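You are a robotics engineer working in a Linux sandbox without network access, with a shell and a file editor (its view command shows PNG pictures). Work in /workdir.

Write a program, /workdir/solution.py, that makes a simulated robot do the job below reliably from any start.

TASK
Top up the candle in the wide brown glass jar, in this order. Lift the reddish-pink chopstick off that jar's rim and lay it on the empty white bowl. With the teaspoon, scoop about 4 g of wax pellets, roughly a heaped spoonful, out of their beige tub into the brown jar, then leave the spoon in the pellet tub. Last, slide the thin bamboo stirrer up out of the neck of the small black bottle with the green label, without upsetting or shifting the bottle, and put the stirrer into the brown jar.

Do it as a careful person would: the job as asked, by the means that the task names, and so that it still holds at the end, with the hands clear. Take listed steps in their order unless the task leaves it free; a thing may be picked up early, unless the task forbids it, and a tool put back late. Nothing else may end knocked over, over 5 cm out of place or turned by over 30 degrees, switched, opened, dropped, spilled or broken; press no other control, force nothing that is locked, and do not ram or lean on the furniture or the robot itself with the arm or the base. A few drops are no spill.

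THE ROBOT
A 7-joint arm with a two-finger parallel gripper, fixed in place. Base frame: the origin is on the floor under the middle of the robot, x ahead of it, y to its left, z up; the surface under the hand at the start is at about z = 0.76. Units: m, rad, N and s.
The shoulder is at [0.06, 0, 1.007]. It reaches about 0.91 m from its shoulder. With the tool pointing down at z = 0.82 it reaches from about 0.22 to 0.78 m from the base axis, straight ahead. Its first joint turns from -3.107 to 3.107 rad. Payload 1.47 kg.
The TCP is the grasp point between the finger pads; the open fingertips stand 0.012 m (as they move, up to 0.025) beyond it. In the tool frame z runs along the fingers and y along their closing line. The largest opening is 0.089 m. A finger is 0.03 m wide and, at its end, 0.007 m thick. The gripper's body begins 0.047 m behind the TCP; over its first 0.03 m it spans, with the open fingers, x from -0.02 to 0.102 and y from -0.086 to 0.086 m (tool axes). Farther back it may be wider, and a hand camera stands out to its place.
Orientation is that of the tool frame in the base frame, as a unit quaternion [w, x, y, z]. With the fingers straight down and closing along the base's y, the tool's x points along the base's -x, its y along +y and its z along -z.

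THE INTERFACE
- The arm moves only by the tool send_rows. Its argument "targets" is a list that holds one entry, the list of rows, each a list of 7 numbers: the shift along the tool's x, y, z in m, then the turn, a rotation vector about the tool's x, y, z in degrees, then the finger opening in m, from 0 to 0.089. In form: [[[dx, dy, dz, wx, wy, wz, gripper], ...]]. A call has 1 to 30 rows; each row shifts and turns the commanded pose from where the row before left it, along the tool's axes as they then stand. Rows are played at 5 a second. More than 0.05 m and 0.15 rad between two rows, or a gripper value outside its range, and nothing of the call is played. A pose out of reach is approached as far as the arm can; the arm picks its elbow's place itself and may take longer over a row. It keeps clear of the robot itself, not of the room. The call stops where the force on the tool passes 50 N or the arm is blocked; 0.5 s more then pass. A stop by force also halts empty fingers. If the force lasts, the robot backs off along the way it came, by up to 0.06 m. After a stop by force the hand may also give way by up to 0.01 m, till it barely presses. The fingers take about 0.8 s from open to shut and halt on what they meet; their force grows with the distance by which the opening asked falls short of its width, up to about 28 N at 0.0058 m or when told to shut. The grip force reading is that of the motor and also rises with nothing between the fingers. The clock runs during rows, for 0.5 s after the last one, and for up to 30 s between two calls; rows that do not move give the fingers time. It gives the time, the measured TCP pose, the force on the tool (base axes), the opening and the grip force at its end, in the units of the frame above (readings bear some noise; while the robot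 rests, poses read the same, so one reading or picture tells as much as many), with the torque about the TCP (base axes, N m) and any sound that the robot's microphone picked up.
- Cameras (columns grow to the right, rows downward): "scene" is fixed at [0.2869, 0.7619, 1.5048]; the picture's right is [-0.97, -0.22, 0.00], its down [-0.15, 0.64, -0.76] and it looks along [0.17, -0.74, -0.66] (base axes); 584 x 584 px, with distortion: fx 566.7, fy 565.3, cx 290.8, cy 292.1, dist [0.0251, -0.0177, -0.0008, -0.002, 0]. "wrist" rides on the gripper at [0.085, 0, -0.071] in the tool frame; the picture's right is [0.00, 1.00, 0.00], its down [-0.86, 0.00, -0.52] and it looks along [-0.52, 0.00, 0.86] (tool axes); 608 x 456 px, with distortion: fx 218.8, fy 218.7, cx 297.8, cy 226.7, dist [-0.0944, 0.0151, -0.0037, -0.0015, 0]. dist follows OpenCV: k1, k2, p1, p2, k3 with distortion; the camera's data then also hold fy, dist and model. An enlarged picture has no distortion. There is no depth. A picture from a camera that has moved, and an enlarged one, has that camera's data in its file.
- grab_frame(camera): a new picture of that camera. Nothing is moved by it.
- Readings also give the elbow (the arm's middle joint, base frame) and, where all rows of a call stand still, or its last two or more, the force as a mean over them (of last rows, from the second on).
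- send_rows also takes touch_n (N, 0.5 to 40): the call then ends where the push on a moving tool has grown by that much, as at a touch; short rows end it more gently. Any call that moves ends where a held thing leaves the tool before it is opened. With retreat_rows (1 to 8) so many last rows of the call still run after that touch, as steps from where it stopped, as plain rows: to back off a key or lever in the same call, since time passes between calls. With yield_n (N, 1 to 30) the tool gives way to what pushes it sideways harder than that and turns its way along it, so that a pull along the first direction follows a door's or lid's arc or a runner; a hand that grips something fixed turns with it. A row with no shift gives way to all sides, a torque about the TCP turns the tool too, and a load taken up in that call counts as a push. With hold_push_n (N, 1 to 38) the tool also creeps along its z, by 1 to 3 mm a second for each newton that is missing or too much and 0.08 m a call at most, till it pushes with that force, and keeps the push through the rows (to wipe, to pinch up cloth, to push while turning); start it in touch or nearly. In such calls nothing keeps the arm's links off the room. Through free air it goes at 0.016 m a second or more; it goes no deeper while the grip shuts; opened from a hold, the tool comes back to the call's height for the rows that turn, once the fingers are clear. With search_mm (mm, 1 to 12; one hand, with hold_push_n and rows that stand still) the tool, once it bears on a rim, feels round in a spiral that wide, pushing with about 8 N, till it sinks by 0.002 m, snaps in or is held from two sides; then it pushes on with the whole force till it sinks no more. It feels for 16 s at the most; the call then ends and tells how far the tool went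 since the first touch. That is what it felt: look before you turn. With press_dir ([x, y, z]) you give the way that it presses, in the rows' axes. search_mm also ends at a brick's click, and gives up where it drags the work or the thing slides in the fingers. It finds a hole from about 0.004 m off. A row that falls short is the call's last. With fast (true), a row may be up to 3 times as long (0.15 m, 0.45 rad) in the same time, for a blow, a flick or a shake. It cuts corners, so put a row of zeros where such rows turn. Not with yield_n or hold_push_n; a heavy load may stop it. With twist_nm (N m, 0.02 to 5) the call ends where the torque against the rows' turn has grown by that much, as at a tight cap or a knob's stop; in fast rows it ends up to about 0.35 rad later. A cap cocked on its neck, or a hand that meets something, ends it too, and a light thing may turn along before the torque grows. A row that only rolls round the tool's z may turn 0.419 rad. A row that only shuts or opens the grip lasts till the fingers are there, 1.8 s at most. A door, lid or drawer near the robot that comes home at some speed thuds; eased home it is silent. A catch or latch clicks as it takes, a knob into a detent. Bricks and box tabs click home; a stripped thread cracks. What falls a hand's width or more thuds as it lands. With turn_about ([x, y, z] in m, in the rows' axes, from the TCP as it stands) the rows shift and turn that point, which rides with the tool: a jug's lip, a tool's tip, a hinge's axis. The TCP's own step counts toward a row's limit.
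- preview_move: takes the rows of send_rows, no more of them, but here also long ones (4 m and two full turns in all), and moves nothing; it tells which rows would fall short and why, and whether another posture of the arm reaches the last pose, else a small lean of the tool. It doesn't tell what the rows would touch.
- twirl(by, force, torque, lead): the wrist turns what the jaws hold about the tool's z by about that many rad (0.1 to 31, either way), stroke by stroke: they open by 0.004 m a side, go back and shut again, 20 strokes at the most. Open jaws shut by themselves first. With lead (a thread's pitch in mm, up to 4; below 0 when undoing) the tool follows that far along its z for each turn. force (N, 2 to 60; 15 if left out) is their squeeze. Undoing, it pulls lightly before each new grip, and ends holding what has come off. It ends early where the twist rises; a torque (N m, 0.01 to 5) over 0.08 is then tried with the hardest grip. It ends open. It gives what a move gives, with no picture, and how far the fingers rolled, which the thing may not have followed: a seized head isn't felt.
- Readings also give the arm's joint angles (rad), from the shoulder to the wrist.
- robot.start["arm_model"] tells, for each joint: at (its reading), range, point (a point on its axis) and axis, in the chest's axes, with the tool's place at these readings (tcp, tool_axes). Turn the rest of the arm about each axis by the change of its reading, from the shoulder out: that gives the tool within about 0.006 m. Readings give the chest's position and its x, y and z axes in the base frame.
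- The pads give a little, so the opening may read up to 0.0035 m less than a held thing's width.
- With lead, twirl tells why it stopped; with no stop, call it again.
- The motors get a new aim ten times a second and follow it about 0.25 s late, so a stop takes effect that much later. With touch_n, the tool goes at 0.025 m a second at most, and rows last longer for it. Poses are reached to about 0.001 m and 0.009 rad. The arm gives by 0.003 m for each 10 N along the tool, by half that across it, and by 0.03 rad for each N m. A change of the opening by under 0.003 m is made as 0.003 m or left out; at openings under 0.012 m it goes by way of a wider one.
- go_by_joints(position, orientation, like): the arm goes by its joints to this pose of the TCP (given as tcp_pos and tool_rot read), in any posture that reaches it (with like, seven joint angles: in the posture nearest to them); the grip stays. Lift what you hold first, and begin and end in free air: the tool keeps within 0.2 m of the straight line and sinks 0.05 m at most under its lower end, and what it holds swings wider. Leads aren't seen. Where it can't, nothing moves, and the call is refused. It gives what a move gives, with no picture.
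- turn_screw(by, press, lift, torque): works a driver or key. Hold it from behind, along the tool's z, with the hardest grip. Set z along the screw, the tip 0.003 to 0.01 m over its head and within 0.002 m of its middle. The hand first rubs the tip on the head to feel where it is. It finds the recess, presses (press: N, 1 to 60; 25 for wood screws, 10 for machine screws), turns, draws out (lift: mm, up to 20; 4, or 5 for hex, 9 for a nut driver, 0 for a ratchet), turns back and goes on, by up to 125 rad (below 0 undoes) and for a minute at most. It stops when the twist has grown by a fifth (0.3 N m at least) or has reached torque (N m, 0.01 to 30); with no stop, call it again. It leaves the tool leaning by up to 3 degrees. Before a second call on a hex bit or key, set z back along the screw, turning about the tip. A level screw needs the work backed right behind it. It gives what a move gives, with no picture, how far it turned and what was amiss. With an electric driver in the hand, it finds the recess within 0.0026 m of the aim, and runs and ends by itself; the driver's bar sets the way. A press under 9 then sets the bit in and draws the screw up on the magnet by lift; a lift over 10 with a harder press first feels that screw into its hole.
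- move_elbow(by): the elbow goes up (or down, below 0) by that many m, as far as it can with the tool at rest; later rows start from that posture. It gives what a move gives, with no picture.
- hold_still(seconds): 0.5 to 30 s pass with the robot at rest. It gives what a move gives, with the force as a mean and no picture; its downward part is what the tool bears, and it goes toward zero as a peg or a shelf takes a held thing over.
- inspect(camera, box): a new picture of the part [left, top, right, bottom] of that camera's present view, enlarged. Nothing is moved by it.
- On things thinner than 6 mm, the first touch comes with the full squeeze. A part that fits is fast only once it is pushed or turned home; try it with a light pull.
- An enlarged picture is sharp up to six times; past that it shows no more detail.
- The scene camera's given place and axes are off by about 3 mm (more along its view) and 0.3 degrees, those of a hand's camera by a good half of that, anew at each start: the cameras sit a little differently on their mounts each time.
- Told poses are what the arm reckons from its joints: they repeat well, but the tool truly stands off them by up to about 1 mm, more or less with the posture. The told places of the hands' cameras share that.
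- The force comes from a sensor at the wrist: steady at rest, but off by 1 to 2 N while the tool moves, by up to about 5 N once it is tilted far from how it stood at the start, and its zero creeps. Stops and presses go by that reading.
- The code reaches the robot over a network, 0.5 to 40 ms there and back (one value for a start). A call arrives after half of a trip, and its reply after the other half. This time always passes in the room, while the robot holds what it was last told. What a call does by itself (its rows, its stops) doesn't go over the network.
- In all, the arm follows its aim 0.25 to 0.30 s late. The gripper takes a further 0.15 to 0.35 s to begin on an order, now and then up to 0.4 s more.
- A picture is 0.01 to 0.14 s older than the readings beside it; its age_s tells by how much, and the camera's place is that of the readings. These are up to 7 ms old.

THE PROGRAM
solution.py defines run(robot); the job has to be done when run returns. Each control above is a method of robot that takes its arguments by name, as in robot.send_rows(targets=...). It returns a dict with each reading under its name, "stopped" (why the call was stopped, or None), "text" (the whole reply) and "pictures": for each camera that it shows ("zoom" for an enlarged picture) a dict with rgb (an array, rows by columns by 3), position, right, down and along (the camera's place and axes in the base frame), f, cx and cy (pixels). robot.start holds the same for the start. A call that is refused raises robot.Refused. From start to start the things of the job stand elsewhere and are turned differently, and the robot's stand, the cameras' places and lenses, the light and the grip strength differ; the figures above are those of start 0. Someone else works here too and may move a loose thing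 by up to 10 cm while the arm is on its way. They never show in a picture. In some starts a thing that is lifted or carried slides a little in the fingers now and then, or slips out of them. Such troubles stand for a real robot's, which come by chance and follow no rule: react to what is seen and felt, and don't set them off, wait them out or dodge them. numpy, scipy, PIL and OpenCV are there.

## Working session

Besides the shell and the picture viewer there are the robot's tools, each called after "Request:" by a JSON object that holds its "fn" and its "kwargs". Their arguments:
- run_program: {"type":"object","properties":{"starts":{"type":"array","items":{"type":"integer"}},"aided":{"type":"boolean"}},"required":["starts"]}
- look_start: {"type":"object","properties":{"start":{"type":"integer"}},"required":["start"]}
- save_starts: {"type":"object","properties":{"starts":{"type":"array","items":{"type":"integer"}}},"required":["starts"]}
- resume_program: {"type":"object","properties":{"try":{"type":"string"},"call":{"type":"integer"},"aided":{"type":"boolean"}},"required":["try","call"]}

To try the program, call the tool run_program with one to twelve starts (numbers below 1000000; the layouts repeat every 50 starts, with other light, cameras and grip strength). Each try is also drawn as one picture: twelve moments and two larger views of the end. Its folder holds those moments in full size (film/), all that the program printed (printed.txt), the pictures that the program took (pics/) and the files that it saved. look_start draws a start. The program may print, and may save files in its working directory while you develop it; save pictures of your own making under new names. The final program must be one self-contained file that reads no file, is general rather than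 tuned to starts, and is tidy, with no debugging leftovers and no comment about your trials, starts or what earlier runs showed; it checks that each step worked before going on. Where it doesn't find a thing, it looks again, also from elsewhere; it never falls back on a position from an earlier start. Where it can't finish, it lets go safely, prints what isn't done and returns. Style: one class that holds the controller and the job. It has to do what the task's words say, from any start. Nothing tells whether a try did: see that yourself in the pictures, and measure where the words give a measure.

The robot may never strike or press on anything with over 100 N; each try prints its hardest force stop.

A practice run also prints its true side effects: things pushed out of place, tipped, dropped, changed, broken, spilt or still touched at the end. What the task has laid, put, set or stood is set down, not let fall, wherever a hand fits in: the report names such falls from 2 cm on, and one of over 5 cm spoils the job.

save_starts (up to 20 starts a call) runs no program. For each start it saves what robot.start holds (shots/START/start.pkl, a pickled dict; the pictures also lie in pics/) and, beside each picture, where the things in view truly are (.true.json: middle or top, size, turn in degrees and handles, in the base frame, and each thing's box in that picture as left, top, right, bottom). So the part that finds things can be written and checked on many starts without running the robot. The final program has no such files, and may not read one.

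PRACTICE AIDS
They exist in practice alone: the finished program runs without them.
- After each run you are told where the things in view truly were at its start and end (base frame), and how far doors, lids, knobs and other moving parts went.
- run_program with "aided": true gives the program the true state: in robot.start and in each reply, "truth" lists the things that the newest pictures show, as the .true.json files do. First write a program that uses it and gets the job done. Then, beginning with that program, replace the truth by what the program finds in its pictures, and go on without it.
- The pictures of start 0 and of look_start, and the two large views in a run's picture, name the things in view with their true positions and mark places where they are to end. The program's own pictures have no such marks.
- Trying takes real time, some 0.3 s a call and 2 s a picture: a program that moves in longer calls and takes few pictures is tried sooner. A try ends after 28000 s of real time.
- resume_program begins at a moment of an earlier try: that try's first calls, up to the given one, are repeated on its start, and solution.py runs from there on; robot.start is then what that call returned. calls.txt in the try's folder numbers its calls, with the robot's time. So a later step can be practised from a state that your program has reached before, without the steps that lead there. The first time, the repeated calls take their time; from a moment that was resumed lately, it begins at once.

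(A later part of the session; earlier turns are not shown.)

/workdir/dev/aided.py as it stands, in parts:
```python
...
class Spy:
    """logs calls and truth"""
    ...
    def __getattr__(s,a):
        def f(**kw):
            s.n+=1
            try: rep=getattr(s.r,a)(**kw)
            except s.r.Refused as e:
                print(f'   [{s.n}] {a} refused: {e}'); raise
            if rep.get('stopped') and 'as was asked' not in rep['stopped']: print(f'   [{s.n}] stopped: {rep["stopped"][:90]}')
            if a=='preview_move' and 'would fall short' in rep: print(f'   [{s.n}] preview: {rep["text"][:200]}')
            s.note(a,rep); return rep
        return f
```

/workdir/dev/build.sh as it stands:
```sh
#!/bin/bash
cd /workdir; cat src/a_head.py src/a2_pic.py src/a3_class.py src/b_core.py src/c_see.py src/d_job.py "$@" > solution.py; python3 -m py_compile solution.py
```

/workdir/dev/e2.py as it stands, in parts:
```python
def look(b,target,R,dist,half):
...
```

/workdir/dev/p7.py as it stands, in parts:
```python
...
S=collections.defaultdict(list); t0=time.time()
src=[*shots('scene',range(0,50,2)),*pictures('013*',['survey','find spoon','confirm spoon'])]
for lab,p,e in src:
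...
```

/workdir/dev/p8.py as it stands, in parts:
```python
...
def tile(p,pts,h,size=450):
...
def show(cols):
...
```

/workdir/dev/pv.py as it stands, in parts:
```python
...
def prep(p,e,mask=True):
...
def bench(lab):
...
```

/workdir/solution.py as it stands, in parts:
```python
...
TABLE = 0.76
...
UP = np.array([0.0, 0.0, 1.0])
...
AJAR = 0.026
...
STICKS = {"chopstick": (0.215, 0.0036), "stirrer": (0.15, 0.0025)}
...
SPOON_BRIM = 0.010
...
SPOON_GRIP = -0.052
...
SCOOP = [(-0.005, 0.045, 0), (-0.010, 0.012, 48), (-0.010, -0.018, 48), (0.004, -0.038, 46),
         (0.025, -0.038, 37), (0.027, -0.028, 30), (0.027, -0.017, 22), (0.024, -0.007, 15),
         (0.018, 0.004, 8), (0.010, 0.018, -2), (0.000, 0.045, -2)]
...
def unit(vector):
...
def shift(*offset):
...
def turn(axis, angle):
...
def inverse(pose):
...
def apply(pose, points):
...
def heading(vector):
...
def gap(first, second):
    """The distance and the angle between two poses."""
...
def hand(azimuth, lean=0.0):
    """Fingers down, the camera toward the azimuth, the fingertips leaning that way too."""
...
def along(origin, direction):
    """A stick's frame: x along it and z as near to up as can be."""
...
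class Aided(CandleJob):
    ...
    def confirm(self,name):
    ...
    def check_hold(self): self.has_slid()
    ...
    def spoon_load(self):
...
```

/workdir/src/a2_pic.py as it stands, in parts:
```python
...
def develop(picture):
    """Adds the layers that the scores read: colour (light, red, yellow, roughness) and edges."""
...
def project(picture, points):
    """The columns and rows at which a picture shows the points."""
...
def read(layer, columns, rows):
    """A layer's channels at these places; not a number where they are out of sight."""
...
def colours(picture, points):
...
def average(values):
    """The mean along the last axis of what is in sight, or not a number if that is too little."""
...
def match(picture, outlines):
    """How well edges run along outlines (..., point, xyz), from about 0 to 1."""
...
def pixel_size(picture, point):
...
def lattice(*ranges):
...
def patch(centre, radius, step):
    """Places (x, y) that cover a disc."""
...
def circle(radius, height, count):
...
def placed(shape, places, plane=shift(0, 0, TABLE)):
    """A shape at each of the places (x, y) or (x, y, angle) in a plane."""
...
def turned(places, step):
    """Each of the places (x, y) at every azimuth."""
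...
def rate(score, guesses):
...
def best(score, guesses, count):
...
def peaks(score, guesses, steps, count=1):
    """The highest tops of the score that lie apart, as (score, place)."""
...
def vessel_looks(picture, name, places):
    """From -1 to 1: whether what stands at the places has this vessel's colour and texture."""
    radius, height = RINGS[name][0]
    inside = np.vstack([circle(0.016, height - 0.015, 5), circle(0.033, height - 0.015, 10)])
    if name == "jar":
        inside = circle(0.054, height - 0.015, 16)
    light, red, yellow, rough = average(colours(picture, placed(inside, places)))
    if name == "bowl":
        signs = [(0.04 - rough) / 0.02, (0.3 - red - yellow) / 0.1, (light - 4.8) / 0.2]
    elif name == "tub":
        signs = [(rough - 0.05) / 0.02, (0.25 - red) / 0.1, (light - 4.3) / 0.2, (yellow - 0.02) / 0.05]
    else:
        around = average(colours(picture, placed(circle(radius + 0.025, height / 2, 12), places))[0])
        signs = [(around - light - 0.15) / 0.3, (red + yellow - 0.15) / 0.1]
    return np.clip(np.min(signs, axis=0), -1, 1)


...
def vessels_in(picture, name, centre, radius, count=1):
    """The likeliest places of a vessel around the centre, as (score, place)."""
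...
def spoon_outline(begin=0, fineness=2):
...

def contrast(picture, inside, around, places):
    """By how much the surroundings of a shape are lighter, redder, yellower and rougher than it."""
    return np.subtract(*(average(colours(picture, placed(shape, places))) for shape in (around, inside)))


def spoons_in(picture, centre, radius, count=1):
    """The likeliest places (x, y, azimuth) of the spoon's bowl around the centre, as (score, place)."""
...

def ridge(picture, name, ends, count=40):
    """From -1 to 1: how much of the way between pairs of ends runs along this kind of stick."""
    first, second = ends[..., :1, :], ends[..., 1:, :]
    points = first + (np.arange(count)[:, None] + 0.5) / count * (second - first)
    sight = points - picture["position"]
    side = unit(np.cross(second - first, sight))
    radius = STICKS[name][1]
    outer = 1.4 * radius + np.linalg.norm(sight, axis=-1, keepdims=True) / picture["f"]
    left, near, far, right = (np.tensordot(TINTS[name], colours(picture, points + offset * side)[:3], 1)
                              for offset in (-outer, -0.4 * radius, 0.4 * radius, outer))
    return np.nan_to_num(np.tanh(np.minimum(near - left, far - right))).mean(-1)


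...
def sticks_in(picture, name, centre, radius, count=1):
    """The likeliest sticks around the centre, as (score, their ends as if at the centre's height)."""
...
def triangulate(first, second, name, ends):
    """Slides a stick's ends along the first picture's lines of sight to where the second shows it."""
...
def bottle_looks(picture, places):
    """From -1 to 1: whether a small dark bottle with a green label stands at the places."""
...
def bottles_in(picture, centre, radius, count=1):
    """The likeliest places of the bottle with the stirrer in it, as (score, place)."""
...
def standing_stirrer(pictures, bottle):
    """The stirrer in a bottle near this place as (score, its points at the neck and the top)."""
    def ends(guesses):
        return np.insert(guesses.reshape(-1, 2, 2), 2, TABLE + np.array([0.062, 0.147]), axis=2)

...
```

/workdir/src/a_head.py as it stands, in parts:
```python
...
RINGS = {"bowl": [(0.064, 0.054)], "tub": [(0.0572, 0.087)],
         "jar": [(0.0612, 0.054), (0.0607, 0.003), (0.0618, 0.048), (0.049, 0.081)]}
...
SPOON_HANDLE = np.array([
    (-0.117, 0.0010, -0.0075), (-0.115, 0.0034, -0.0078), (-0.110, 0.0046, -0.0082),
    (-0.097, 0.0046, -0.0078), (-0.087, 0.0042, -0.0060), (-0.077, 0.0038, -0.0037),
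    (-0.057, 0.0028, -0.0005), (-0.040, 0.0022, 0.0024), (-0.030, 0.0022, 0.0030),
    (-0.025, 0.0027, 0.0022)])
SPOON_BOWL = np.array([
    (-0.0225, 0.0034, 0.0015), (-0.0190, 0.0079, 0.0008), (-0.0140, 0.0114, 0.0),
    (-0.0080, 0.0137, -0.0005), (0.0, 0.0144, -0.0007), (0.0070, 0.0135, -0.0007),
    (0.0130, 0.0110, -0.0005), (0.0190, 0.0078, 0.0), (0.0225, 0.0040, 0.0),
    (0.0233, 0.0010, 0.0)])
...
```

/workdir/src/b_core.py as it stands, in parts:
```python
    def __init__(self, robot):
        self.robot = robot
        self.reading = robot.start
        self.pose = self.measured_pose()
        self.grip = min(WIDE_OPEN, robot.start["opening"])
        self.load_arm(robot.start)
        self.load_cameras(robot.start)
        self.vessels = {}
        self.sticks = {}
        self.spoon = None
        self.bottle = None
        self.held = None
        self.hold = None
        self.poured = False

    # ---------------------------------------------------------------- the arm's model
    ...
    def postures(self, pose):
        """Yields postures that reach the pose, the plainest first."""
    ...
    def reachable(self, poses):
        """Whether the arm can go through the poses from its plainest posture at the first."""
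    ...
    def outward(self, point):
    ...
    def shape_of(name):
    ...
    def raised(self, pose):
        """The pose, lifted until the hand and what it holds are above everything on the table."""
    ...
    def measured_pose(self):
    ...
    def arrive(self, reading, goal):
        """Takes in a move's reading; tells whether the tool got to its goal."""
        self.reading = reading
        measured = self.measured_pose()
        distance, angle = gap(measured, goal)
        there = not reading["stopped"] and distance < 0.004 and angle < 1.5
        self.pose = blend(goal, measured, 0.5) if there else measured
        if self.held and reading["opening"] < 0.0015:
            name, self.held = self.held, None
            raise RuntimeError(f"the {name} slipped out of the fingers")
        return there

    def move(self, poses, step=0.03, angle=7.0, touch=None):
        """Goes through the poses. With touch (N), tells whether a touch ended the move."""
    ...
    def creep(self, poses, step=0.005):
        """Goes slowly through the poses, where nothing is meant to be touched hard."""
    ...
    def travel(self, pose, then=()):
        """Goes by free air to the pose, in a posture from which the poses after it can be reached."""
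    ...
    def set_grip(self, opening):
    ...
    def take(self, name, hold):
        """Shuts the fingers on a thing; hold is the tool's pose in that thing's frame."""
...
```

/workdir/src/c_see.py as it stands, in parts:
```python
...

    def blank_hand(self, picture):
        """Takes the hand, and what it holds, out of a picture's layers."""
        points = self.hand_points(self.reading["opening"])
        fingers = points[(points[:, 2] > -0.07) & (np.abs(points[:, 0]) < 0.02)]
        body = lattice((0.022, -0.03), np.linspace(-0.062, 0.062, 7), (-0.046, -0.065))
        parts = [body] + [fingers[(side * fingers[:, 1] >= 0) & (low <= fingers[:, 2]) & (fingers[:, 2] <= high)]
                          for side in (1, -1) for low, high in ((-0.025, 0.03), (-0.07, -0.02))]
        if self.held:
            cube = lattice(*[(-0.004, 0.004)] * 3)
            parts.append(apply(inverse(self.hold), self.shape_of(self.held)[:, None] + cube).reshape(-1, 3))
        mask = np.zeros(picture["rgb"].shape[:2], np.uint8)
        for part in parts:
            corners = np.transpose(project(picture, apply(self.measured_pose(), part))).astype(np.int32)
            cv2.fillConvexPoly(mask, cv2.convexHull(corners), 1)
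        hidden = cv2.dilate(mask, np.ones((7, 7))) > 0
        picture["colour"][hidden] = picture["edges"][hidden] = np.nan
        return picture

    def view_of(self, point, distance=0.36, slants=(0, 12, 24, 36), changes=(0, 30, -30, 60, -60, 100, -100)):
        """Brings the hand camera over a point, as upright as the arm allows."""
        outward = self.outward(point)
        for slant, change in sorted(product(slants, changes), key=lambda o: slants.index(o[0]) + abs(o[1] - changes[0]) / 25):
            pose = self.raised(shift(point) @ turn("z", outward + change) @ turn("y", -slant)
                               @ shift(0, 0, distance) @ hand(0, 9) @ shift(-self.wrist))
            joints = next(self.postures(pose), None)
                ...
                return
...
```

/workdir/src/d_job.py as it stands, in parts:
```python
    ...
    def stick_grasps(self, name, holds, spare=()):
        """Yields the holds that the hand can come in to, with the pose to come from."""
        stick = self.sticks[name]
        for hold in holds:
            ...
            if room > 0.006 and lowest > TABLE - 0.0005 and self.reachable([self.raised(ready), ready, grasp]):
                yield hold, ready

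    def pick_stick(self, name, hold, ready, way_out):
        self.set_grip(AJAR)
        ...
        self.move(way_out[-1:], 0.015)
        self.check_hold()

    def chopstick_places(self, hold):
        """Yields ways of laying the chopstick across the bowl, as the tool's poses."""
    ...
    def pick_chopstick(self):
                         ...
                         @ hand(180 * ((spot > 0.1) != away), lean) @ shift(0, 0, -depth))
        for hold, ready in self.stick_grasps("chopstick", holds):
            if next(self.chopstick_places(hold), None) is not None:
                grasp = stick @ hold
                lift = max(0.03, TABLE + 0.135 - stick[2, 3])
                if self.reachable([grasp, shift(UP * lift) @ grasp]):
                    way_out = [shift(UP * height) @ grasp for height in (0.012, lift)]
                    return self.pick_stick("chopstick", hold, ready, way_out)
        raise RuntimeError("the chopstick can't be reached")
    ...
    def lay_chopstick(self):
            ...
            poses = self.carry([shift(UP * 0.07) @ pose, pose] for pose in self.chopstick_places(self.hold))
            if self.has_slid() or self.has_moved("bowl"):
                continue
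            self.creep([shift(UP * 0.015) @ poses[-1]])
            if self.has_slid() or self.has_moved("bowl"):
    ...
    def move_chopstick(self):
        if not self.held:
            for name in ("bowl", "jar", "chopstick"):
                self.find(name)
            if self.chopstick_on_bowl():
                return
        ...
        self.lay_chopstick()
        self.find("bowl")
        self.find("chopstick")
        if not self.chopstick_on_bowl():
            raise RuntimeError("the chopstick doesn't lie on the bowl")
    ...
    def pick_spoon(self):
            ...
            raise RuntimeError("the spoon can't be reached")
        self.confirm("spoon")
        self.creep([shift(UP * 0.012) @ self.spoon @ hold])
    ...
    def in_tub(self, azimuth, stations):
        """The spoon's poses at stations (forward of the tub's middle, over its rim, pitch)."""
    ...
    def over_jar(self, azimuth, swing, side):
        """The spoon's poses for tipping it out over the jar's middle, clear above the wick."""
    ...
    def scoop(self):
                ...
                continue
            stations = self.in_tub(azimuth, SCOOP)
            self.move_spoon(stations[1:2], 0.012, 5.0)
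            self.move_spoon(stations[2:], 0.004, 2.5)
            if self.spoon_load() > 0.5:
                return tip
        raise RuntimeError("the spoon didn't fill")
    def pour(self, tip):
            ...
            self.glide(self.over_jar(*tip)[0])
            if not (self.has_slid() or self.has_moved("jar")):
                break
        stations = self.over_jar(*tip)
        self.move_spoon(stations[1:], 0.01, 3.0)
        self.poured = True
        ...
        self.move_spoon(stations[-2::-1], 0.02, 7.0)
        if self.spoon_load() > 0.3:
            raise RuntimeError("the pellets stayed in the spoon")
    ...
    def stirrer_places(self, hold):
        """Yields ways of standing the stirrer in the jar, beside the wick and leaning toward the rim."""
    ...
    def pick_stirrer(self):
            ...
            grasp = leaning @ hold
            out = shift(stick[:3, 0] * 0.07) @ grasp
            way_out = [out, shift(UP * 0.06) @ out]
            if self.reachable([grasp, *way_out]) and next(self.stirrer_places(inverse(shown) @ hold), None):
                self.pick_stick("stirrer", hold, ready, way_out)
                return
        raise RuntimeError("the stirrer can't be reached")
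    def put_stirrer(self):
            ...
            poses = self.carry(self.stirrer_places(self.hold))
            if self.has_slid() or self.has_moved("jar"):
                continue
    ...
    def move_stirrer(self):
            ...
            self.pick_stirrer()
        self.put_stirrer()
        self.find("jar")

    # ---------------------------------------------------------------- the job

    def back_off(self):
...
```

```bash
cd /workdir; python3 - <<'E'
s=open('src/a2_pic.py').read()
s=s.replace("inside = circle(0.054, height - 0.015, 16)","inside = circle(0.057, 0.058, 16)")
s=s.replace("signs = [(around - light - 0.15) / 0.3, (red + yellow - 0.15) / 0.1]","signs = [(around - light - 0.05) / 0.3, (4.65 - light) / 0.3, (red + yellow - 0.15) / 0.1]")
s=s.replace("TABLE + np.array([0.062, 0.147])","TABLE + np.array([0.062, 0.149])")
s=s.replace('''def ridge(picture''','''def held_spoon(picture, spoon):
    """How the spoon has turned and slid between the pads, as (score, change to its pose)."""
    pivot = shift(SPOON_GRIP, 0, 0) @ turn("x", 90)
    shape, plane = apply(inverse(pivot), spoon_outline(8, 4)), spoon @ pivot

    def score(moves):
        return match(picture, placed(shape, moves * (1, 0, 1), plane) + moves[:, 1, None, None] * plane[:3, 2])

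    moves = lattice(np.arange(-0.012, 0.0125, 0.001), np.arange(-0.002, 0.0022, 0.0005), np.arange(-20, 21, 2))
    value, (slide, aside, pitch) = peaks(score, moves, (0.0005, 0.0003, 1.0))[0]
    return value, pivot @ shift(slide, 0, aside) @ turn("z", pitch) @ inverse(pivot)


def ridge(picture''')
open('src/a2_pic.py','w').write(s)

s=open('src/c_see.py').read()
s=s[:s.index('    def view_of')]
s=s.replace('''    def blank_hand(self, picture):
        """Takes the hand, and what it holds, out of a picture's layers."""
''','''    def look(self, at_held=False):
        """A picture from the hand camera; the hand and what it holds are left out unless asked for."""
        picture = develop(self.robot.grab_frame(camera="wrist")["pictures"]["wrist"])
        picture["position"] += self.pose[:3, :3] @ self.camera_error
        return picture if at_held else self.blank_hand(picture)

    def blank_hand(self, picture):
''')
s+='''    def view_of(self, point, distance=0.36, slant=0, swing=0):
        """A picture of a point from about this slant, and this swing round from the robot's side."""
        options = product((0, 10, 20, 32, -10, -20), (0, 20, -20, 40, -40, 70, -70, 100, -100))
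        for more, further in sorted(options, key=lambda option: abs(option[0]) + abs(option[1]) / 2):
            pose = self.raised(shift(point) @ turn("z", self.outward(point) + swing + further)
                               @ turn("y", -slant - more) @ shift(0, 0, distance) @ hand(0, 9) @ shift(-self.wrist))
            joints = next(self.postures(pose), None)
            if joints is not None and joints[3] < 2.85 and self.travel(pose):
                return self.look()
        raise RuntimeError("there is no place to look from")

    def lookouts(self):
        """Yields wide pictures of the bench: the last one taken, then new ones from other places."""
        if self.overview:
            yield self.overview
        for distance, swing in ((0.55, 0), (0.4, 0), (0.55, 40), (0.55, -40), (0.4, 80), (0.4, -80)):
            place = self.shoulder + distance * turn("z", self.outward(self.bench) + swing)[:3, 0]
            self.overview = self.view_of((*place[:2], TABLE), 0.52, 10)
            yield self.overview
            if not swing:
                yield develop(self.robot.grab_frame(camera="scene")["pictures"]["scene"])

    def leads(self, name):
        """Yields places where a thing may be: where it was last seen, then what wide pictures suggest."""
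        if name in self.seen:
            yield self.seen[name]
        for picture in self.lookouts():
            if name in RINGS:
                tops = [top for top in vessels_in(picture, name, self.bench, 0.7, 2) if top[0] > 0.33]
            elif name == "spoon":
                tops = [top for top in spoons_in(picture, self.bench, 0.7, 2) if top[0] > 0.35]
            else:
                tops = [(value, ends.mean(0)) for value, ends in
                        sticks_in(picture, name, (*self.bench[:2], TABLE + 0.03), 0.7, 2) if value > 0.4]
                if name == "stirrer":
                    tops = [top for top in bottles_in(picture, self.bench, 0.7) if top[0] > 0.55] + tops
            yield from (place[:2] for _, place in tops if 0.15 < np.linalg.norm(place[:2] - self.shoulder[:2]) < 0.95)

    def find(self, name):
        """Measures where a thing is, from close by."""
        measure = {"spoon": self.measure_spoon, "chopstick": self.measure_stick,
                   "stirrer": self.measure_stirrer}.get(name, self.measure_vessel)
        if not any(measure(name, place) for place in self.leads(name)):
            raise RuntimeError(f"the {name} can't be found")

    def close_in(self, search, place):
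        """Searches from over a place, and again from over what turns up farther off."""
        for _ in range(3):
            value, found = search(self.view_of((*place[:2], TABLE)), place, 0.2)[0]
            if value < 0.28 or np.linalg.norm(found[:2] - place[:2]) < 0.05:
                break
            place = found
        return value, found

    def measure_vessel(self, name, place):
        value, place = self.close_in(lambda picture, *area: vessels_in(picture, name, *area), place)
        if value > 0.35:
            self.seen[name] = self.vessels[name] = place
        return value > 0.35

    def measure_spoon(self, name, lead):
        value, place = self.close_in(spoons_in, lead)
        if value > 0.36:
            self.disturbed |= name in self.seen
            self.note_spoon(place)
        return value > 0.36

    def note_spoon(self, place):
        self.seen["spoon"] = place[:2]
        self.spoon = shift(*place[:2], TABLE + SPOON_BRIM) @ turn("z", place[2])

    def measure_stick(self, name, place):
        """Finds a lying or leaning stick from above, and its height from one side."""
        centre = np.r_[place, TABLE + 0.04]
        first = self.view_of(centre, 0.34)
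        tops = [ends for value, ends in sticks_in(first, name, centre, 0.16, 3) if value > 0.25]
        if not tops:
            return False
        swing = (heading(tops[0][1] - tops[0][0]) - self.outward(centre)) % 180 - 90
        second = self.view_of(tops[0].mean(0), 0.34, 30, np.clip(swing, -60, 60))
        length = STICKS[name][0]
        for ends in tops:
            value, ends = triangulate(first, second, name, ends)
            low, high = ends[np.argsort(ends[:, 2])]
            shortfall = length - np.linalg.norm(high - low)
            in_jar = np.linalg.norm(low[:2] - self.vessels["jar"]) < 0.06 and high[2] - low[2] > 0.025
            if value > 0.4 and -0.02 < shortfall < (0.07 if in_jar else 0.02):
                direction = unit(high - low)
                self.sticks[name] = along(low - direction * shortfall * (1.0 if in_jar else 0.5), direction)
                self.seen[name] = ends.mean(0)[:2]
                return True
        return False

    def measure_stirrer(self, name, place):
        """Finds the stirrer standing in its bottle, from three sides, or else lying."""
        picture = self.view_of((*place, TABLE + 0.08), 0.3, 42)
        value, bottle = bottles_in(picture, place, 0.15)[0]
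        if value > 0.55:
            pictures = [picture] + [self.view_of((*bottle[:2], TABLE + 0.08), 0.3, 42, swing) for swing in (-40, 40)]
            value, (neck, top) = standing_stirrer(pictures, bottle)
            if value > 0.5:
                direction = unit(top - neck)
                self.sticks[name] = along(neck + direction * (TABLE + 0.004 - neck[2]) / direction[2], direction)
                self.seen[name] = self.bottle = neck[:2] - 0.014 * direction[:2]
                return True
        return self.measure_stick(name, place)

    def confirm_stick(self, name):
        """Makes sure that the stick is still ahead of the fingers, and corrects its place sideways."""
        picture, stick = self.look(), self.sticks[name]
        if stick[2, 0] > 0.9:
            there = rate(lambda places: bottle_looks(picture, places), patch(self.bottle, 0.004, 0.002)).max() > 0.25
        else:
            ends, side = apply(stick, self.shape_of(name)[[0, -1]]), self.pose[:3, 1]
            value, offsets = peaks(lambda offsets: ridge(picture, name, ends + offsets[..., None] * side),
                                   lattice(*[np.arange(-0.008, 0.0085, 0.001)] * 2), (0.0005, 0.0005))[0]
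            there = value > 0.15
            if there:
                low, high = ends + offsets[:, None] * side
                self.sticks[name] = along(low, high - low)
        if not there:
            raise RuntimeError(f"the {name} was moved")

    def confirm_spoon(self):
        value, place = spoons_in(self.look(), self.seen["spoon"], 0.02)[0]
        before = self.spoon
        if value > 0.25:
            self.note_spoon(place)
        distance, angle = gap(before, self.spoon)
        if value <= 0.25 or distance > 0.007 or angle > 5:
            raise RuntimeError("the spoon was moved")

    def has_moved(self, name):
        """Looks at a vessel under the hand; tells whether the hand has to be lined up anew."""
        before = self.vessels[name]
        for height in (0.0, 0.1):
            if height:
                self.move([shift(UP * height) @ self.pose], 0.008)
            value, place = vessels_in(self.look(), name, before, 0.13)[0]
            distance = np.linalg.norm(place - before)
            if value > 0.38:
                self.seen[name] = self.vessels[name] = place
                return height > 0 or distance > 0.004
            if value > 0.1 and distance < 0.025 and not height:
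                return False
        self.find(name)
        return True

    def has_slid(self):
        """Looks at the empty spoon in the fingers; tells whether its hold had to be corrected."""
        value, change = held_spoon(self.look(at_held=True), self.measured_pose() @ inverse(self.hold))
        distance, angle = gap(np.eye(4), change)
        if value < 0.27 or (distance < 0.003 and angle < 3):
            return False
        self.hold = inverse(change) @ self.hold
        return True

    def spoon_roughness(self):
        """How rough the inside of the spoon's bowl looks; pellets make it twice as rough or more."""
        inside = np.insert(patch(np.zeros(2), 0.011, 0.0012) * (1.6, 1), 2, 0, axis=1)
        return np.median(colours(self.look(at_held=True), apply(self.measured_pose() @ inverse(self.hold), inside))[3])

'''
open('src/c_see.py','w').write(s)

s=open('src/b_core.py').read()
s=s.replace('''        self.vessels = {}
''','''        self.overview = None
        self.seen = {}
        self.vessels = {}
''').replace('''        self.poured = False
''','''        self.disturbed = False
        self.poured = False
''').replace('''            name, self.held = self.held, None
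''','''            name, self.held = self.held, None
            self.seen[name] = measured[:2, 3]
''')
open('src/b_core.py','w').write(s)

s=open('src/d_job.py').read()
a=s.index('    def pick_stick'); b=s.index('    def chopstick_places')
s=s[:a]+'''    def pick_stick(self, name, hold, way_out):
        """Takes a stick and draws it away by two shifts, the first one slowly."""
        self.set_grip(AJAR)
        grasp = self.sticks[name] @ hold
        if not self.travel(grasp @ shift(0, 0, -0.06), [grasp] + [shift(way) @ grasp for way in way_out]):
            raise RuntimeError(f"no posture reaches the {name}")
        for distance, step in ((0.025, 0.005), (0.0, 0.003)):
            self.confirm_stick(name)
            self.creep([self.sticks[name] @ hold @ shift(0, 0, -distance)], step)
        self.take(name, hold)
        grasp = self.pose
        self.move([shift(way_out[0]) @ grasp], 0.004)
        self.move([shift(way_out[1]) @ grasp], 0.015)

'''+s[b:]
s=s.replace('"""Yields the holds that the hand can come in to, with the pose to come from."""','"""Yields those of the holds that the hand can come in to."""').replace("yield hold, ready","yield hold")
s=s.replace('for hold, ready in self.stick_grasps','for hold in self.stick_grasps')
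s=s.replace('''                lift = max(0.03, TABLE + 0.135 - stick[2, 3])''','''                lift = max(0.03, TABLE + 0.15 - stick[2, 3])''')
s=s.replace('''                    way_out = [shift(UP * height) @ grasp for height in (0.012, lift)]
                    return self.pick_stick("chopstick", hold, ready, way_out)''','''                    return self.pick_stick("chopstick", hold, [UP * 0.012, UP * lift])''')
s=s.replace('if self.has_slid() or self.has_moved("bowl"):','if self.has_moved("bowl"):')
s=s.replace('''            for name in ("bowl", "jar", "chopstick"):
                self.find(name)
''','''            for name in ("tub", "bowl", "jar"):
                self.find(name)
            self.seen.setdefault("chopstick", self.vessels["jar"])
            self.find("chopstick")
''')
s=s.replace('''        self.find("bowl")
        self.find("chopstick")
''','''        self.seen["chopstick"] = self.vessels["bowl"]
        self.find("bowl")
        self.find("chopstick")
''')
s=s.replace('self.confirm("spoon")','self.confirm_spoon()')
s=s.replace('''0.02)
        self.check_hold()
''','''0.02)
        self.has_slid()
''')
s=s.replace('''            stations = self.in_tub(azimuth, SCOOP)
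''','''            stations, empty = self.in_tub(azimuth, SCOOP), self.spoon_roughness()
''').replace('''            if self.spoon_load() > 0.5:
''','''            if self.spoon_roughness() > 1.7 * empty:
''')
s=s.replace('''            if not (self.has_slid() or self.has_moved("jar")):
                break
        stations = self.over_jar(*tip)
''','''            if not self.has_moved("jar"):
                break
        stations, full = self.over_jar(*tip), self.spoon_roughness()
''').replace('if self.spoon_load() > 0.3:','if self.spoon_roughness() > 0.75 * full:')
s=s.replace('''            out = shift(stick[:3, 0] * 0.07) @ grasp
            way_out = [out, shift(UP * 0.06) @ out]
            if self.reachable([grasp, *way_out]) and next(self.stirrer_places(inverse(shown) @ hold), None):
                self.pick_stick("stirrer", hold, ready, way_out)
''','''            way_out = [stick[:3, 0] * 0.07, stick[:3, 0] * 0.07 + UP * 0.06]
            if (self.reachable([grasp] + [shift(way) @ grasp for way in way_out])
                    and next(self.stirrer_places(inverse(shown) @ hold), None)):
                self.pick_stick("stirrer", hold, way_out)
                self.hold = inverse(shown) @ hold
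''')
s=s.replace('if self.has_slid() or self.has_moved("jar"):','if self.has_moved("jar"):')
s=s.replace('''        self.put_stirrer()
        self.find("jar")
''','''        self.put_stirrer()
        self.find("jar")
        if not self.measure_stick("stirrer", self.vessels["jar"]):
            print("stirrer unseen")
''')
open('src/d_job.py','w').write(s)
E
cat > dev/watch.py <<'E'

_CJ=CandleJob
class Watch(_CJ):
    """unaided job; with aided runs prints errors against the truth"""
    def find(self,name):
        self.robot.tag='find '+name; n0=self.robot.n; _CJ.find(self,name); self.robot.tag=''
        t=self.robot.truth.get(name); msg=''
        if t:
            c=np.array(t['centre'])
            if name in RINGS: e=self.vessels[name]-c[:2]
            elif name=='spoon': e=apply(self.spoon,(-0.047,0,0))[:2]-c[:2]
            else: e=apply(self.sticks[name],(STICKS[name][0]/2,0,0))-c
            msg=f'err {np.round(e*1000,1)}'
            if np.linalg.norm(e)<0.003 and self.robot.n-n0<=(8 if name in STICKS else 4): return
        if t or self.robot.n-n0>8: print(f'   [{self.robot.n}] find {name} {self.robot.n-n0} calls {msg}')
    def has_moved(self,name):
        self.robot.tag='moved '+name; old=self.vessels[name]; r=_CJ.has_moved(self,name); self.robot.tag=''
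        if r: print(f'   [{self.robot.n}] has_moved {name} {np.round((self.vessels[name]-old)*1000)}')
        return r
    def has_slid(self):
        self.robot.tag='hold spoon'; old=self.hold; r=_CJ.has_slid(self); self.robot.tag=''
        if r: print(f'   [{self.robot.n}] slid {np.round(gap(old,self.hold),4)}')
        return r
    def spoon_roughness(self):
        self.robot.tag='load'; r=_CJ.spoon_roughness(self); self.robot.tag=''; self.rough=getattr(self,'rough',[])+[round(float(r),3)]; return r
    def confirm_stick(self,name):
        self.robot.tag='confirm '+name; _CJ.confirm_stick(self,name); self.robot.tag=''
    def confirm_spoon(self):
        self.robot.tag='confirm spoon'; _CJ.confirm_spoon(self); self.robot.tag=''
    def move_stirrer(self):
        if not hasattr(self,'counted'):
            self.counted=1; self.robot.tag='count0'; self.view_of((*self.vessels['jar'],TABLE),0.33); p=develop(self.robot.last['pictures']['wrist'])
            u,v=project(p,np.array([[*self.vessels['jar'],TABLE]])); u,v=int(u[0]),int(v[0]); self.robot.tag='count'
            self.robot.inspect(camera='wrist',box=[u-52,max(0,v-39),u+52,v+39]); self.robot.tag=''
        _CJ.move_stirrer(self)
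def run(robot):
    spy=Spy(robot); job=Watch(spy); spy.job=job
    job.run(); print('rough',getattr(job,'rough',None),'calls',spy.n,'cpu',round(time.process_time()))
E
sed -i 's/            s.note(a,rep); return rep/            s.note(a,rep); s.last=rep; return rep/' dev/aided.py
dev/build.sh dev/aided.py dev/watch.py && python3 -m pyflakes solution.py; grep -n "check_hold\|spoon_load\|self.confirm(" solution.py
```

```text
python3.13: No module named pyflakes
```

Request:
{"fn": "run_program", "kwargs": {"starts": [10,11], "aided": true}}

```text
start 10: the program ran to its end; ended at 306 s after 283 calls; force stops 0; side effects: lighter was pushed out of place; lighter is still touched; picture: runs/017_start10/film.png
truly, at the start (base frame, m): rosewood chopstick middle [0.652, -0.284, 0.843], turned 77.0 degrees; weighing bowl middle [0.578, -0.472, 0.788], turned 117.0 degrees; teaspoon middle [0.34, 0.057, 0.767], turned -141.0 degrees; wax pellet tub middle [0.332, -0.433, 0.804], turned -170.0 degrees; amber candle jar middle [0.659, -0.307, 0.817], turned -90.0 degrees; bamboo stirrer middle [0.812, -0.086, 0.838], turned 78.0 degrees; oil bottle middle [0.813, -0.08, 0.79], turned -102.0 degrees; rose petal middle [0.579, -0.196, 0.763], turned 8.0 degrees; rose petal middle [0.612, -0.201, 0.763], turned 11.0 degrees
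truly, at the end (base frame, m): rosewood chopstick middle [0.571, -0.471, 0.82], turned 165.0 degrees; weighing bowl middle [0.578, -0.472, 0.788], turned 117.0 degrees; teaspoon middle [0.34, 0.057, 0.767], turned -141.0 degrees; wax pellet tub middle [0.332, -0.433, 0.804], turned -170.0 degrees; amber candle jar middle [0.659, -0.307, 0.817], turned -90.0 degrees; bamboo stirrer middle [0.812, -0.086, 0.838], turned 78.0 degrees; oil bottle middle [0.813, -0.08, 0.79], turned -102.0 degrees; lighter key middle [0.331, -0.427, 1.084], slid to -0.0 (shut 0.0, open 0.004); candle lighter middle [0.318, -0.407, 1.072], turned 122.0 degrees
truly, parts that move: lighter key slides from 0 (shut) to 4 (open) mm: -0 at the start, -0 to -0 on the way, -0 at the end; kitchen scale tare button slides from 0 (shut) to 2 (open) mm: -0 at the start, -0 to -0 on the way, -0 at the end; right table drawer slides from 0 (shut) to 320 (open) mm: 0 at the start, 0 to 0 on the way, 0 at the end
   [12] find chopstick 4 calls err [ 3.2  5.6 -0.4]
   [39] find chopstick 4 calls err [ 3.  -0.4 -0.4]
   [45] find spoon 2 calls err [236.9 144.5]
   [59] slid [1.1600e-02 1.5375e+01]
   [64] slid [5.3e-03 6.5e+00]
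   [69] slid [1.28e-02 1.45e+01]
   [74] slid [1.11e-02 1.35e+01]
   [99] go_by_joints refused: it found no way there; nothing moved
   [100] go_by_joints refused: it found no way there; nothing moved
Trying to spoon the pellets into the jar: the tub can't be found.
   [148] go_by_joints refused: it found no way there; nothing moved
   [149] go_by_joints refused: it found no way there; nothing moved
Trying to spoon the pellets into the jar: the tub can't be found.
   [201] go_by_joints refused: it found no way there; nothing moved
   [202] go_by_joints refused: it found no way there; nothing moved
Trying to spoon the pellets into the jar: the tub can't be found.
   [252] go_by_joints refused: it found no way there; nothing moved
   [253] go_by_joints refused: it found no way there; nothing moved
Trying to spoon the pellets into the jar: the tub can't be found.
Not done: spoon the pellets into the jar; leave the spoon in the tub; put the stirrer into the jar.
rough None calls 283 cpu 28

start 11: the program ran to its end; ended at 189 s after 131 calls; force stops 0; side effects: none; picture: runs/017_start11/film.png
truly, at the start (base frame, m): rosewood chopstick middle [0.602, -0.234, 0.843], turned 77.0 degrees; weighing bowl middle [0.59, -0.427, 0.788], turned -120.0 degrees; teaspoon middle [0.364, 0.089, 0.767], turned -55.0 degrees; wax pellet tub middle [0.423, -0.12, 0.804], turned 133.0 degrees; amber candle jar middle [0.609, -0.257, 0.817], turned -90.0 degrees; bamboo stirrer middle [0.762, -0.036, 0.838], turned 78.0 degrees; oil bottle middle [0.763, -0.03, 0.79], turned -102.0 degrees
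truly, at the end (base frame, m): rosewood chopstick middle [0.579, -0.427, 0.82], turned -180.0 degrees; weighing bowl middle [0.59, -0.427, 0.788], turned -120.0 degrees; teaspoon middle [0.42, -0.1, 0.84], turned -80.0 degrees; wax pellet tub middle [0.423, -0.12, 0.804], turned 133.0 degrees; amber candle jar middle [0.609, -0.257, 0.817], turned -90.0 degrees; bamboo stirrer middle [0.615, -0.249, 0.812], turned 171.0 degrees; oil bottle middle [0.763, -0.028, 0.79], turned -101.0 degrees; star anise middle [0.654, -0.057, 0.768], turned -60.0 degrees; rose petal middle [0.624, -0.059, 0.763], turned -102.0 degrees; star anise middle [0.644, -0.041, 0.765], turned -102.0 degrees; star anise middle [0.668, -0.041, 0.768], turned -98.0 degrees; star anise middle [0.673, -0.055, 0.769], turned -75.0 degrees; star anise middle [0.657, -0.032, 0.765], turned -106.0 degrees; star anise middle [0.659, -0.018, 0.767], turned -73.0 degrees; star anise middle [0.68, -0.032, 0.77], turned -93.0 degrees; star anise lid middle [0.664, -0.036, 0.763], turned -90.0 degrees
truly, parts that move: lighter key slides from 0 (shut) to 4 (open) mm: -0 at the start, -0 to -0 on the way, -0 at the end
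   [39] find chopstick 4 calls err [ 3.7  1.  -0.4]
   [64] slid [6.00e-04 3.25e+00]
The job is done.
rough [0.046, 0.094, 0.089, 0.05] calls 131 cpu 12
```

```bash
cd /workdir; cat > dev/p21.py <<'E'
from p8 import *
for lab,p,e in list(pictures('017_start10',['find spoon','confirm spoon','find tub']))[:7]:
    q=prep(p,e); tops=spoons_in(q,bench(lab),0.7,3); print(lab,e['tag'],[(round(float(v),2),g.round(3).tolist()) for v,g in tops])
    tile(q,placed(spoon_outline()+UP*SPOON_BRIM,tops[0][1][None])[0],150,450)
show(4)
E
OMP_NUM_THREADS=1 python3 dev/p21.py
```

```text
017_start10:2 find tub [(0.38, [0.577, 0.258, 91.0]), (0.35, [0.829, -0.077, 200.0]), (0.27, [0.578, 0.309, 74.5])]
017_start10:4 find tub [(0.28, [0.581, 0.323, 76.188]), (0.24, [0.579, 0.263, 90.875]), (0.23, [0.259, -0.342, 265.5])]
017_start10:43 find tub [(0.37, [0.308, 0.022, 223.25]), (0.26, [0.258, -0.344, 260.938]), (0.24, [0.578, 0.328, 83.812])]
017_start10:45 find spoon [(0.49, [0.578, 0.248, 89.125]), (0.35, [0.647, -0.504, 300.75]), (0.33, [0.581, 0.296, 99.625])]
017_start10:50 confirm spoon [(0.41, [0.576, 0.246, 89.312]), (0.36, [0.301, 0.027, 217.75]), (0.35, [0.574, 0.31, 75.625])]
017_start10:52 confirm spoon [(0.47, [0.578, 0.298, 102.875]), (0.39, [0.577, 0.246, 88.375]), (0.23, [0.886, 0.069, 328.188])]
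017_start10:85 find tub [(0.42, [0.453, -0.567, 298.062]), (0.41, [0.29, -0.433, 121.5]), (0.4, [0.388, -0.588, 303.25])]
```

View /workdir/dev/m1.png

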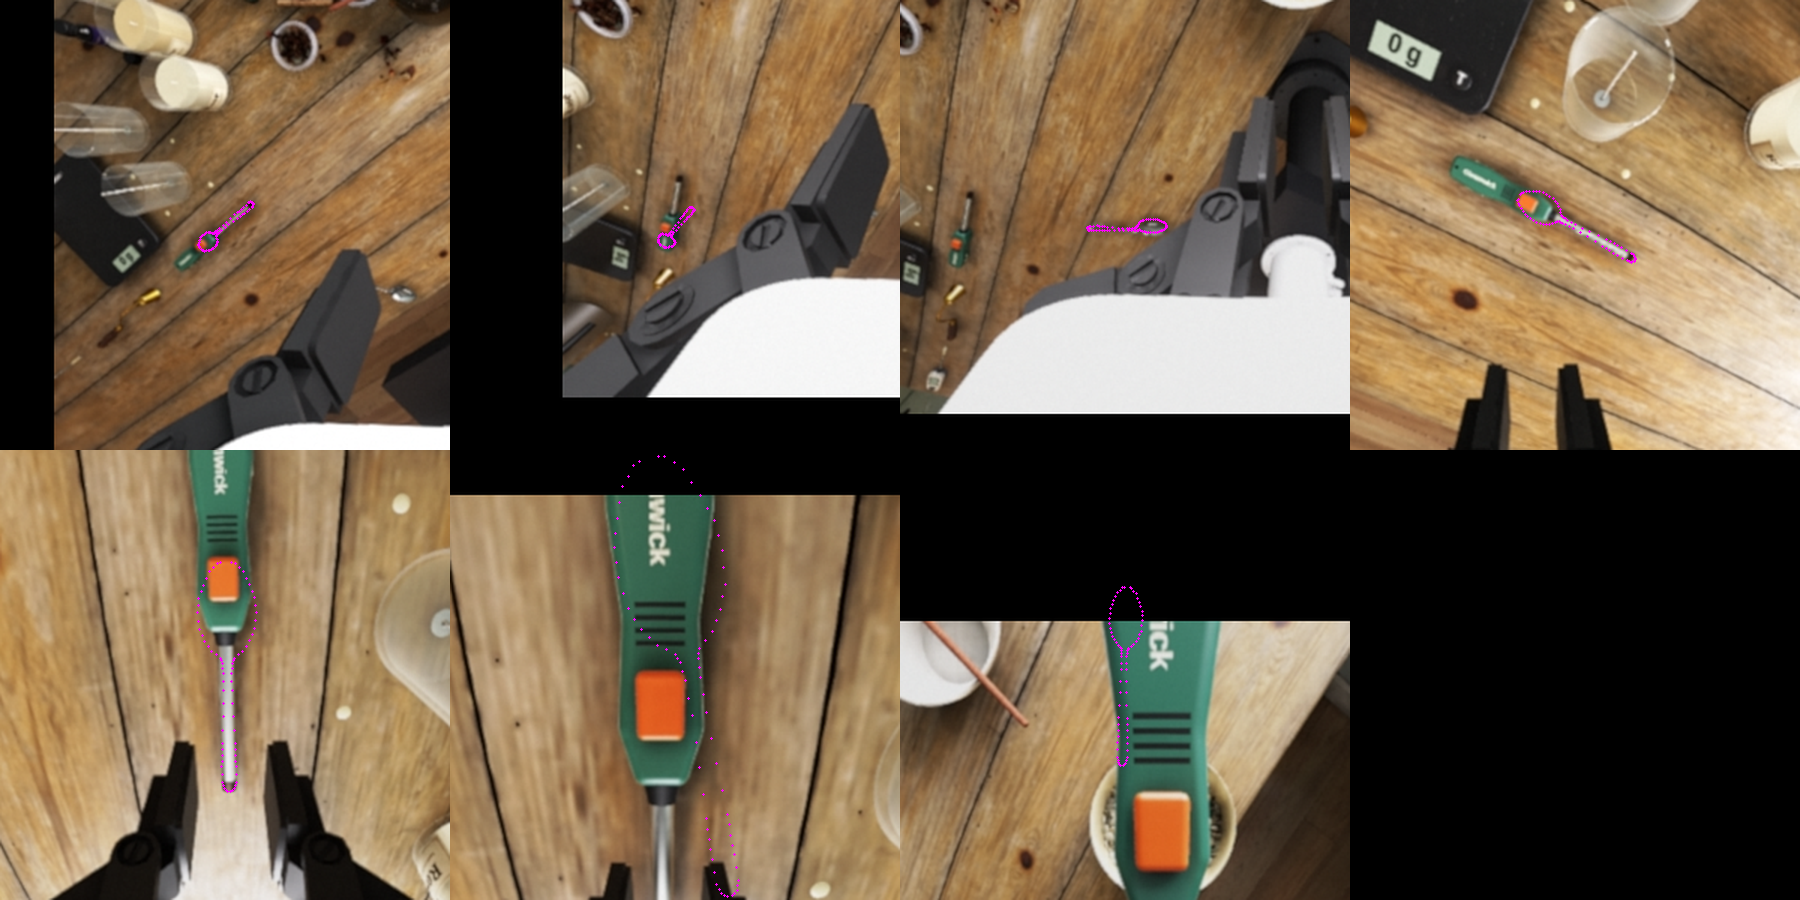

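```bash
cd /workdir; python3 - <<'E'
s=open('src/a2_pic.py').read()
a=s.index('def contrast'); b=s.index('def held_spoon')
s=s[:a]+'''def shade(picture, shape, places):
    """How light and how colourful the picture is on a shape."""
    light, red, yellow, _ = colours(picture, placed(shape + UP * SPOON_BRIM, places))
    return average(light), average(np.abs(red) + np.abs(yellow))


def spoons_in(picture, centre, radius, count=1):
    """The likeliest places (x, y, azimuth) of the spoon's bowl around the centre, as (score, place)."""
    def steel(inside, around, places):
        (light, colour), (outer_light, outer_colour) = (shade(picture, shape, places) for shape in (inside, around))
        return np.min([1.5 * (outer_colour - colour), 1.0 - 3 * colour, 0.8 - 2 * (outer_light - light)], axis=0)

    def bowl(places):
        return steel(circle(0.008, 0, 8), circle(0.03, 0, 12), places)

    def looks(places):
        whole = np.vstack([SPOON_HANDLE[2:] * (1, 0, 1), circle(0.009, 0, 10) * (1.7, 1, 1)])
        beside = np.vstack([SPOON_HANDLE[2:], SPOON_BOWL[::2]]) + (0, 0.007, 0)
        return np.minimum(bowl(places), steel(whole, np.vstack([beside, beside * (1, -1, 1)]), places))

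    def score(places):
        outline = placed(spoon_outline() + UP * SPOON_BRIM, places)
        return match(picture, outline) + np.clip(looks(places), -0.3, 0.3) - 0.3

    step = 1.3 * pixel_size(picture, np.r_[centre[:2], TABLE])
    guesses = best(looks, turned(best(bowl, patch(centre, radius, 0.004), 1500), 4), 5000)
    return peaks(score, guesses, (step, step, 1.5), count)


'''+s[b:]
open('src/a2_pic.py','w').write(s)
s=open('dev/p7.py').read()
s=s.replace("*pictures('013*',['survey','find spoon','confirm spoon'])]","*pictures('01[03]*',['survey','find spoon','confirm spoon'])]")
open('dev/p7.py','w').write(s)
E
OMP_NUM_THREADS=1 python3 dev/p21.py > dev/o7.txt &
OMP_NUM_THREADS=1 python3 dev/p7.py | sed 's/np.float64//g'; wait; cat dev/o7.txt
```

```text
miss scene40 [((0.35), [-0.47, 0.67, 147.75]), ((0.29), [0.1, -0.28, -2.5])]
miss 013_start3:2 [((0.29), [0.27, 0.72, 94.56]), ((0.28), [0.4, 0.72, 258.19])]
conf 23 true [0.36 0.4  0.58] false [-1. -1. -1.] err [[-0.3, 0.3, 1.2], [-1.0, 0.2, 1.7], [-0.7, 0.0, 2.0]]
find 12 true [0.49 0.52 0.56] false [-1.    0.19  0.35] err [[-1.7, 0.1, 1.1], [-0.4, 0.8, 2.1], [-0.4, 0.3, 1.2]]
scen 25 true [-1.    0.42  0.47] false [0.3  0.35 0.37] err [[-3.7, -0.5, 5.6], [-4.6, -0.3, 4.6], [-0.9, -0.1, 1.2]]
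surv 7 true [-1.   -0.15  0.43] false [0.32 0.36 0.42] err [[-5.0, -1.0, 4.7], [-2.3, 1.0, 5.2], [-1.7, 0.1, 4.6]]
50.77170372009277
017_start10:2 find tub [(0.39, [0.844, -0.069, 197.688]), (0.28, [0.66, -0.297, 244.938]), (0.27, [0.81, -0.291, 131.0])]
017_start10:4 find tub [(0.29, [0.118, -0.204, 347.25]), (0.26, [0.742, 0.053, 123.0]), (0.25, [0.554, -0.486, 276.938])]
017_start10:43 find tub [(0.33, [0.259, -0.346, 253.688]), (0.32, [0.307, 0.025, 221.5]), (0.29, [0.694, -0.344, 173.312])]
017_start10:45 find spoon [(0.41, [0.647, -0.504, 301.312]), (0.33, [0.645, -0.433, 148.812]), (0.32, [0.606, -0.396, 101.562])]
017_start10:50 confirm spoon [(0.42, [0.3, 0.026, 219.625]), (0.35, [0.891, 0.183, 343.25]), (0.3, [0.751, 0.091, 177.312])]
017_start10:52 confirm spoon [(0.29, [0.868, 0.085, 327.625]), (0.27, [0.893, 0.064, 327.812]), (0.27, [0.756, 0.16, 143.625])]
017_start10:85 find tub [(0.35, [0.306, 0.028, 220.0]), (0.32, [0.705, -0.285, 198.312]), (0.29, [0.38, -0.396, 111.625])]
```

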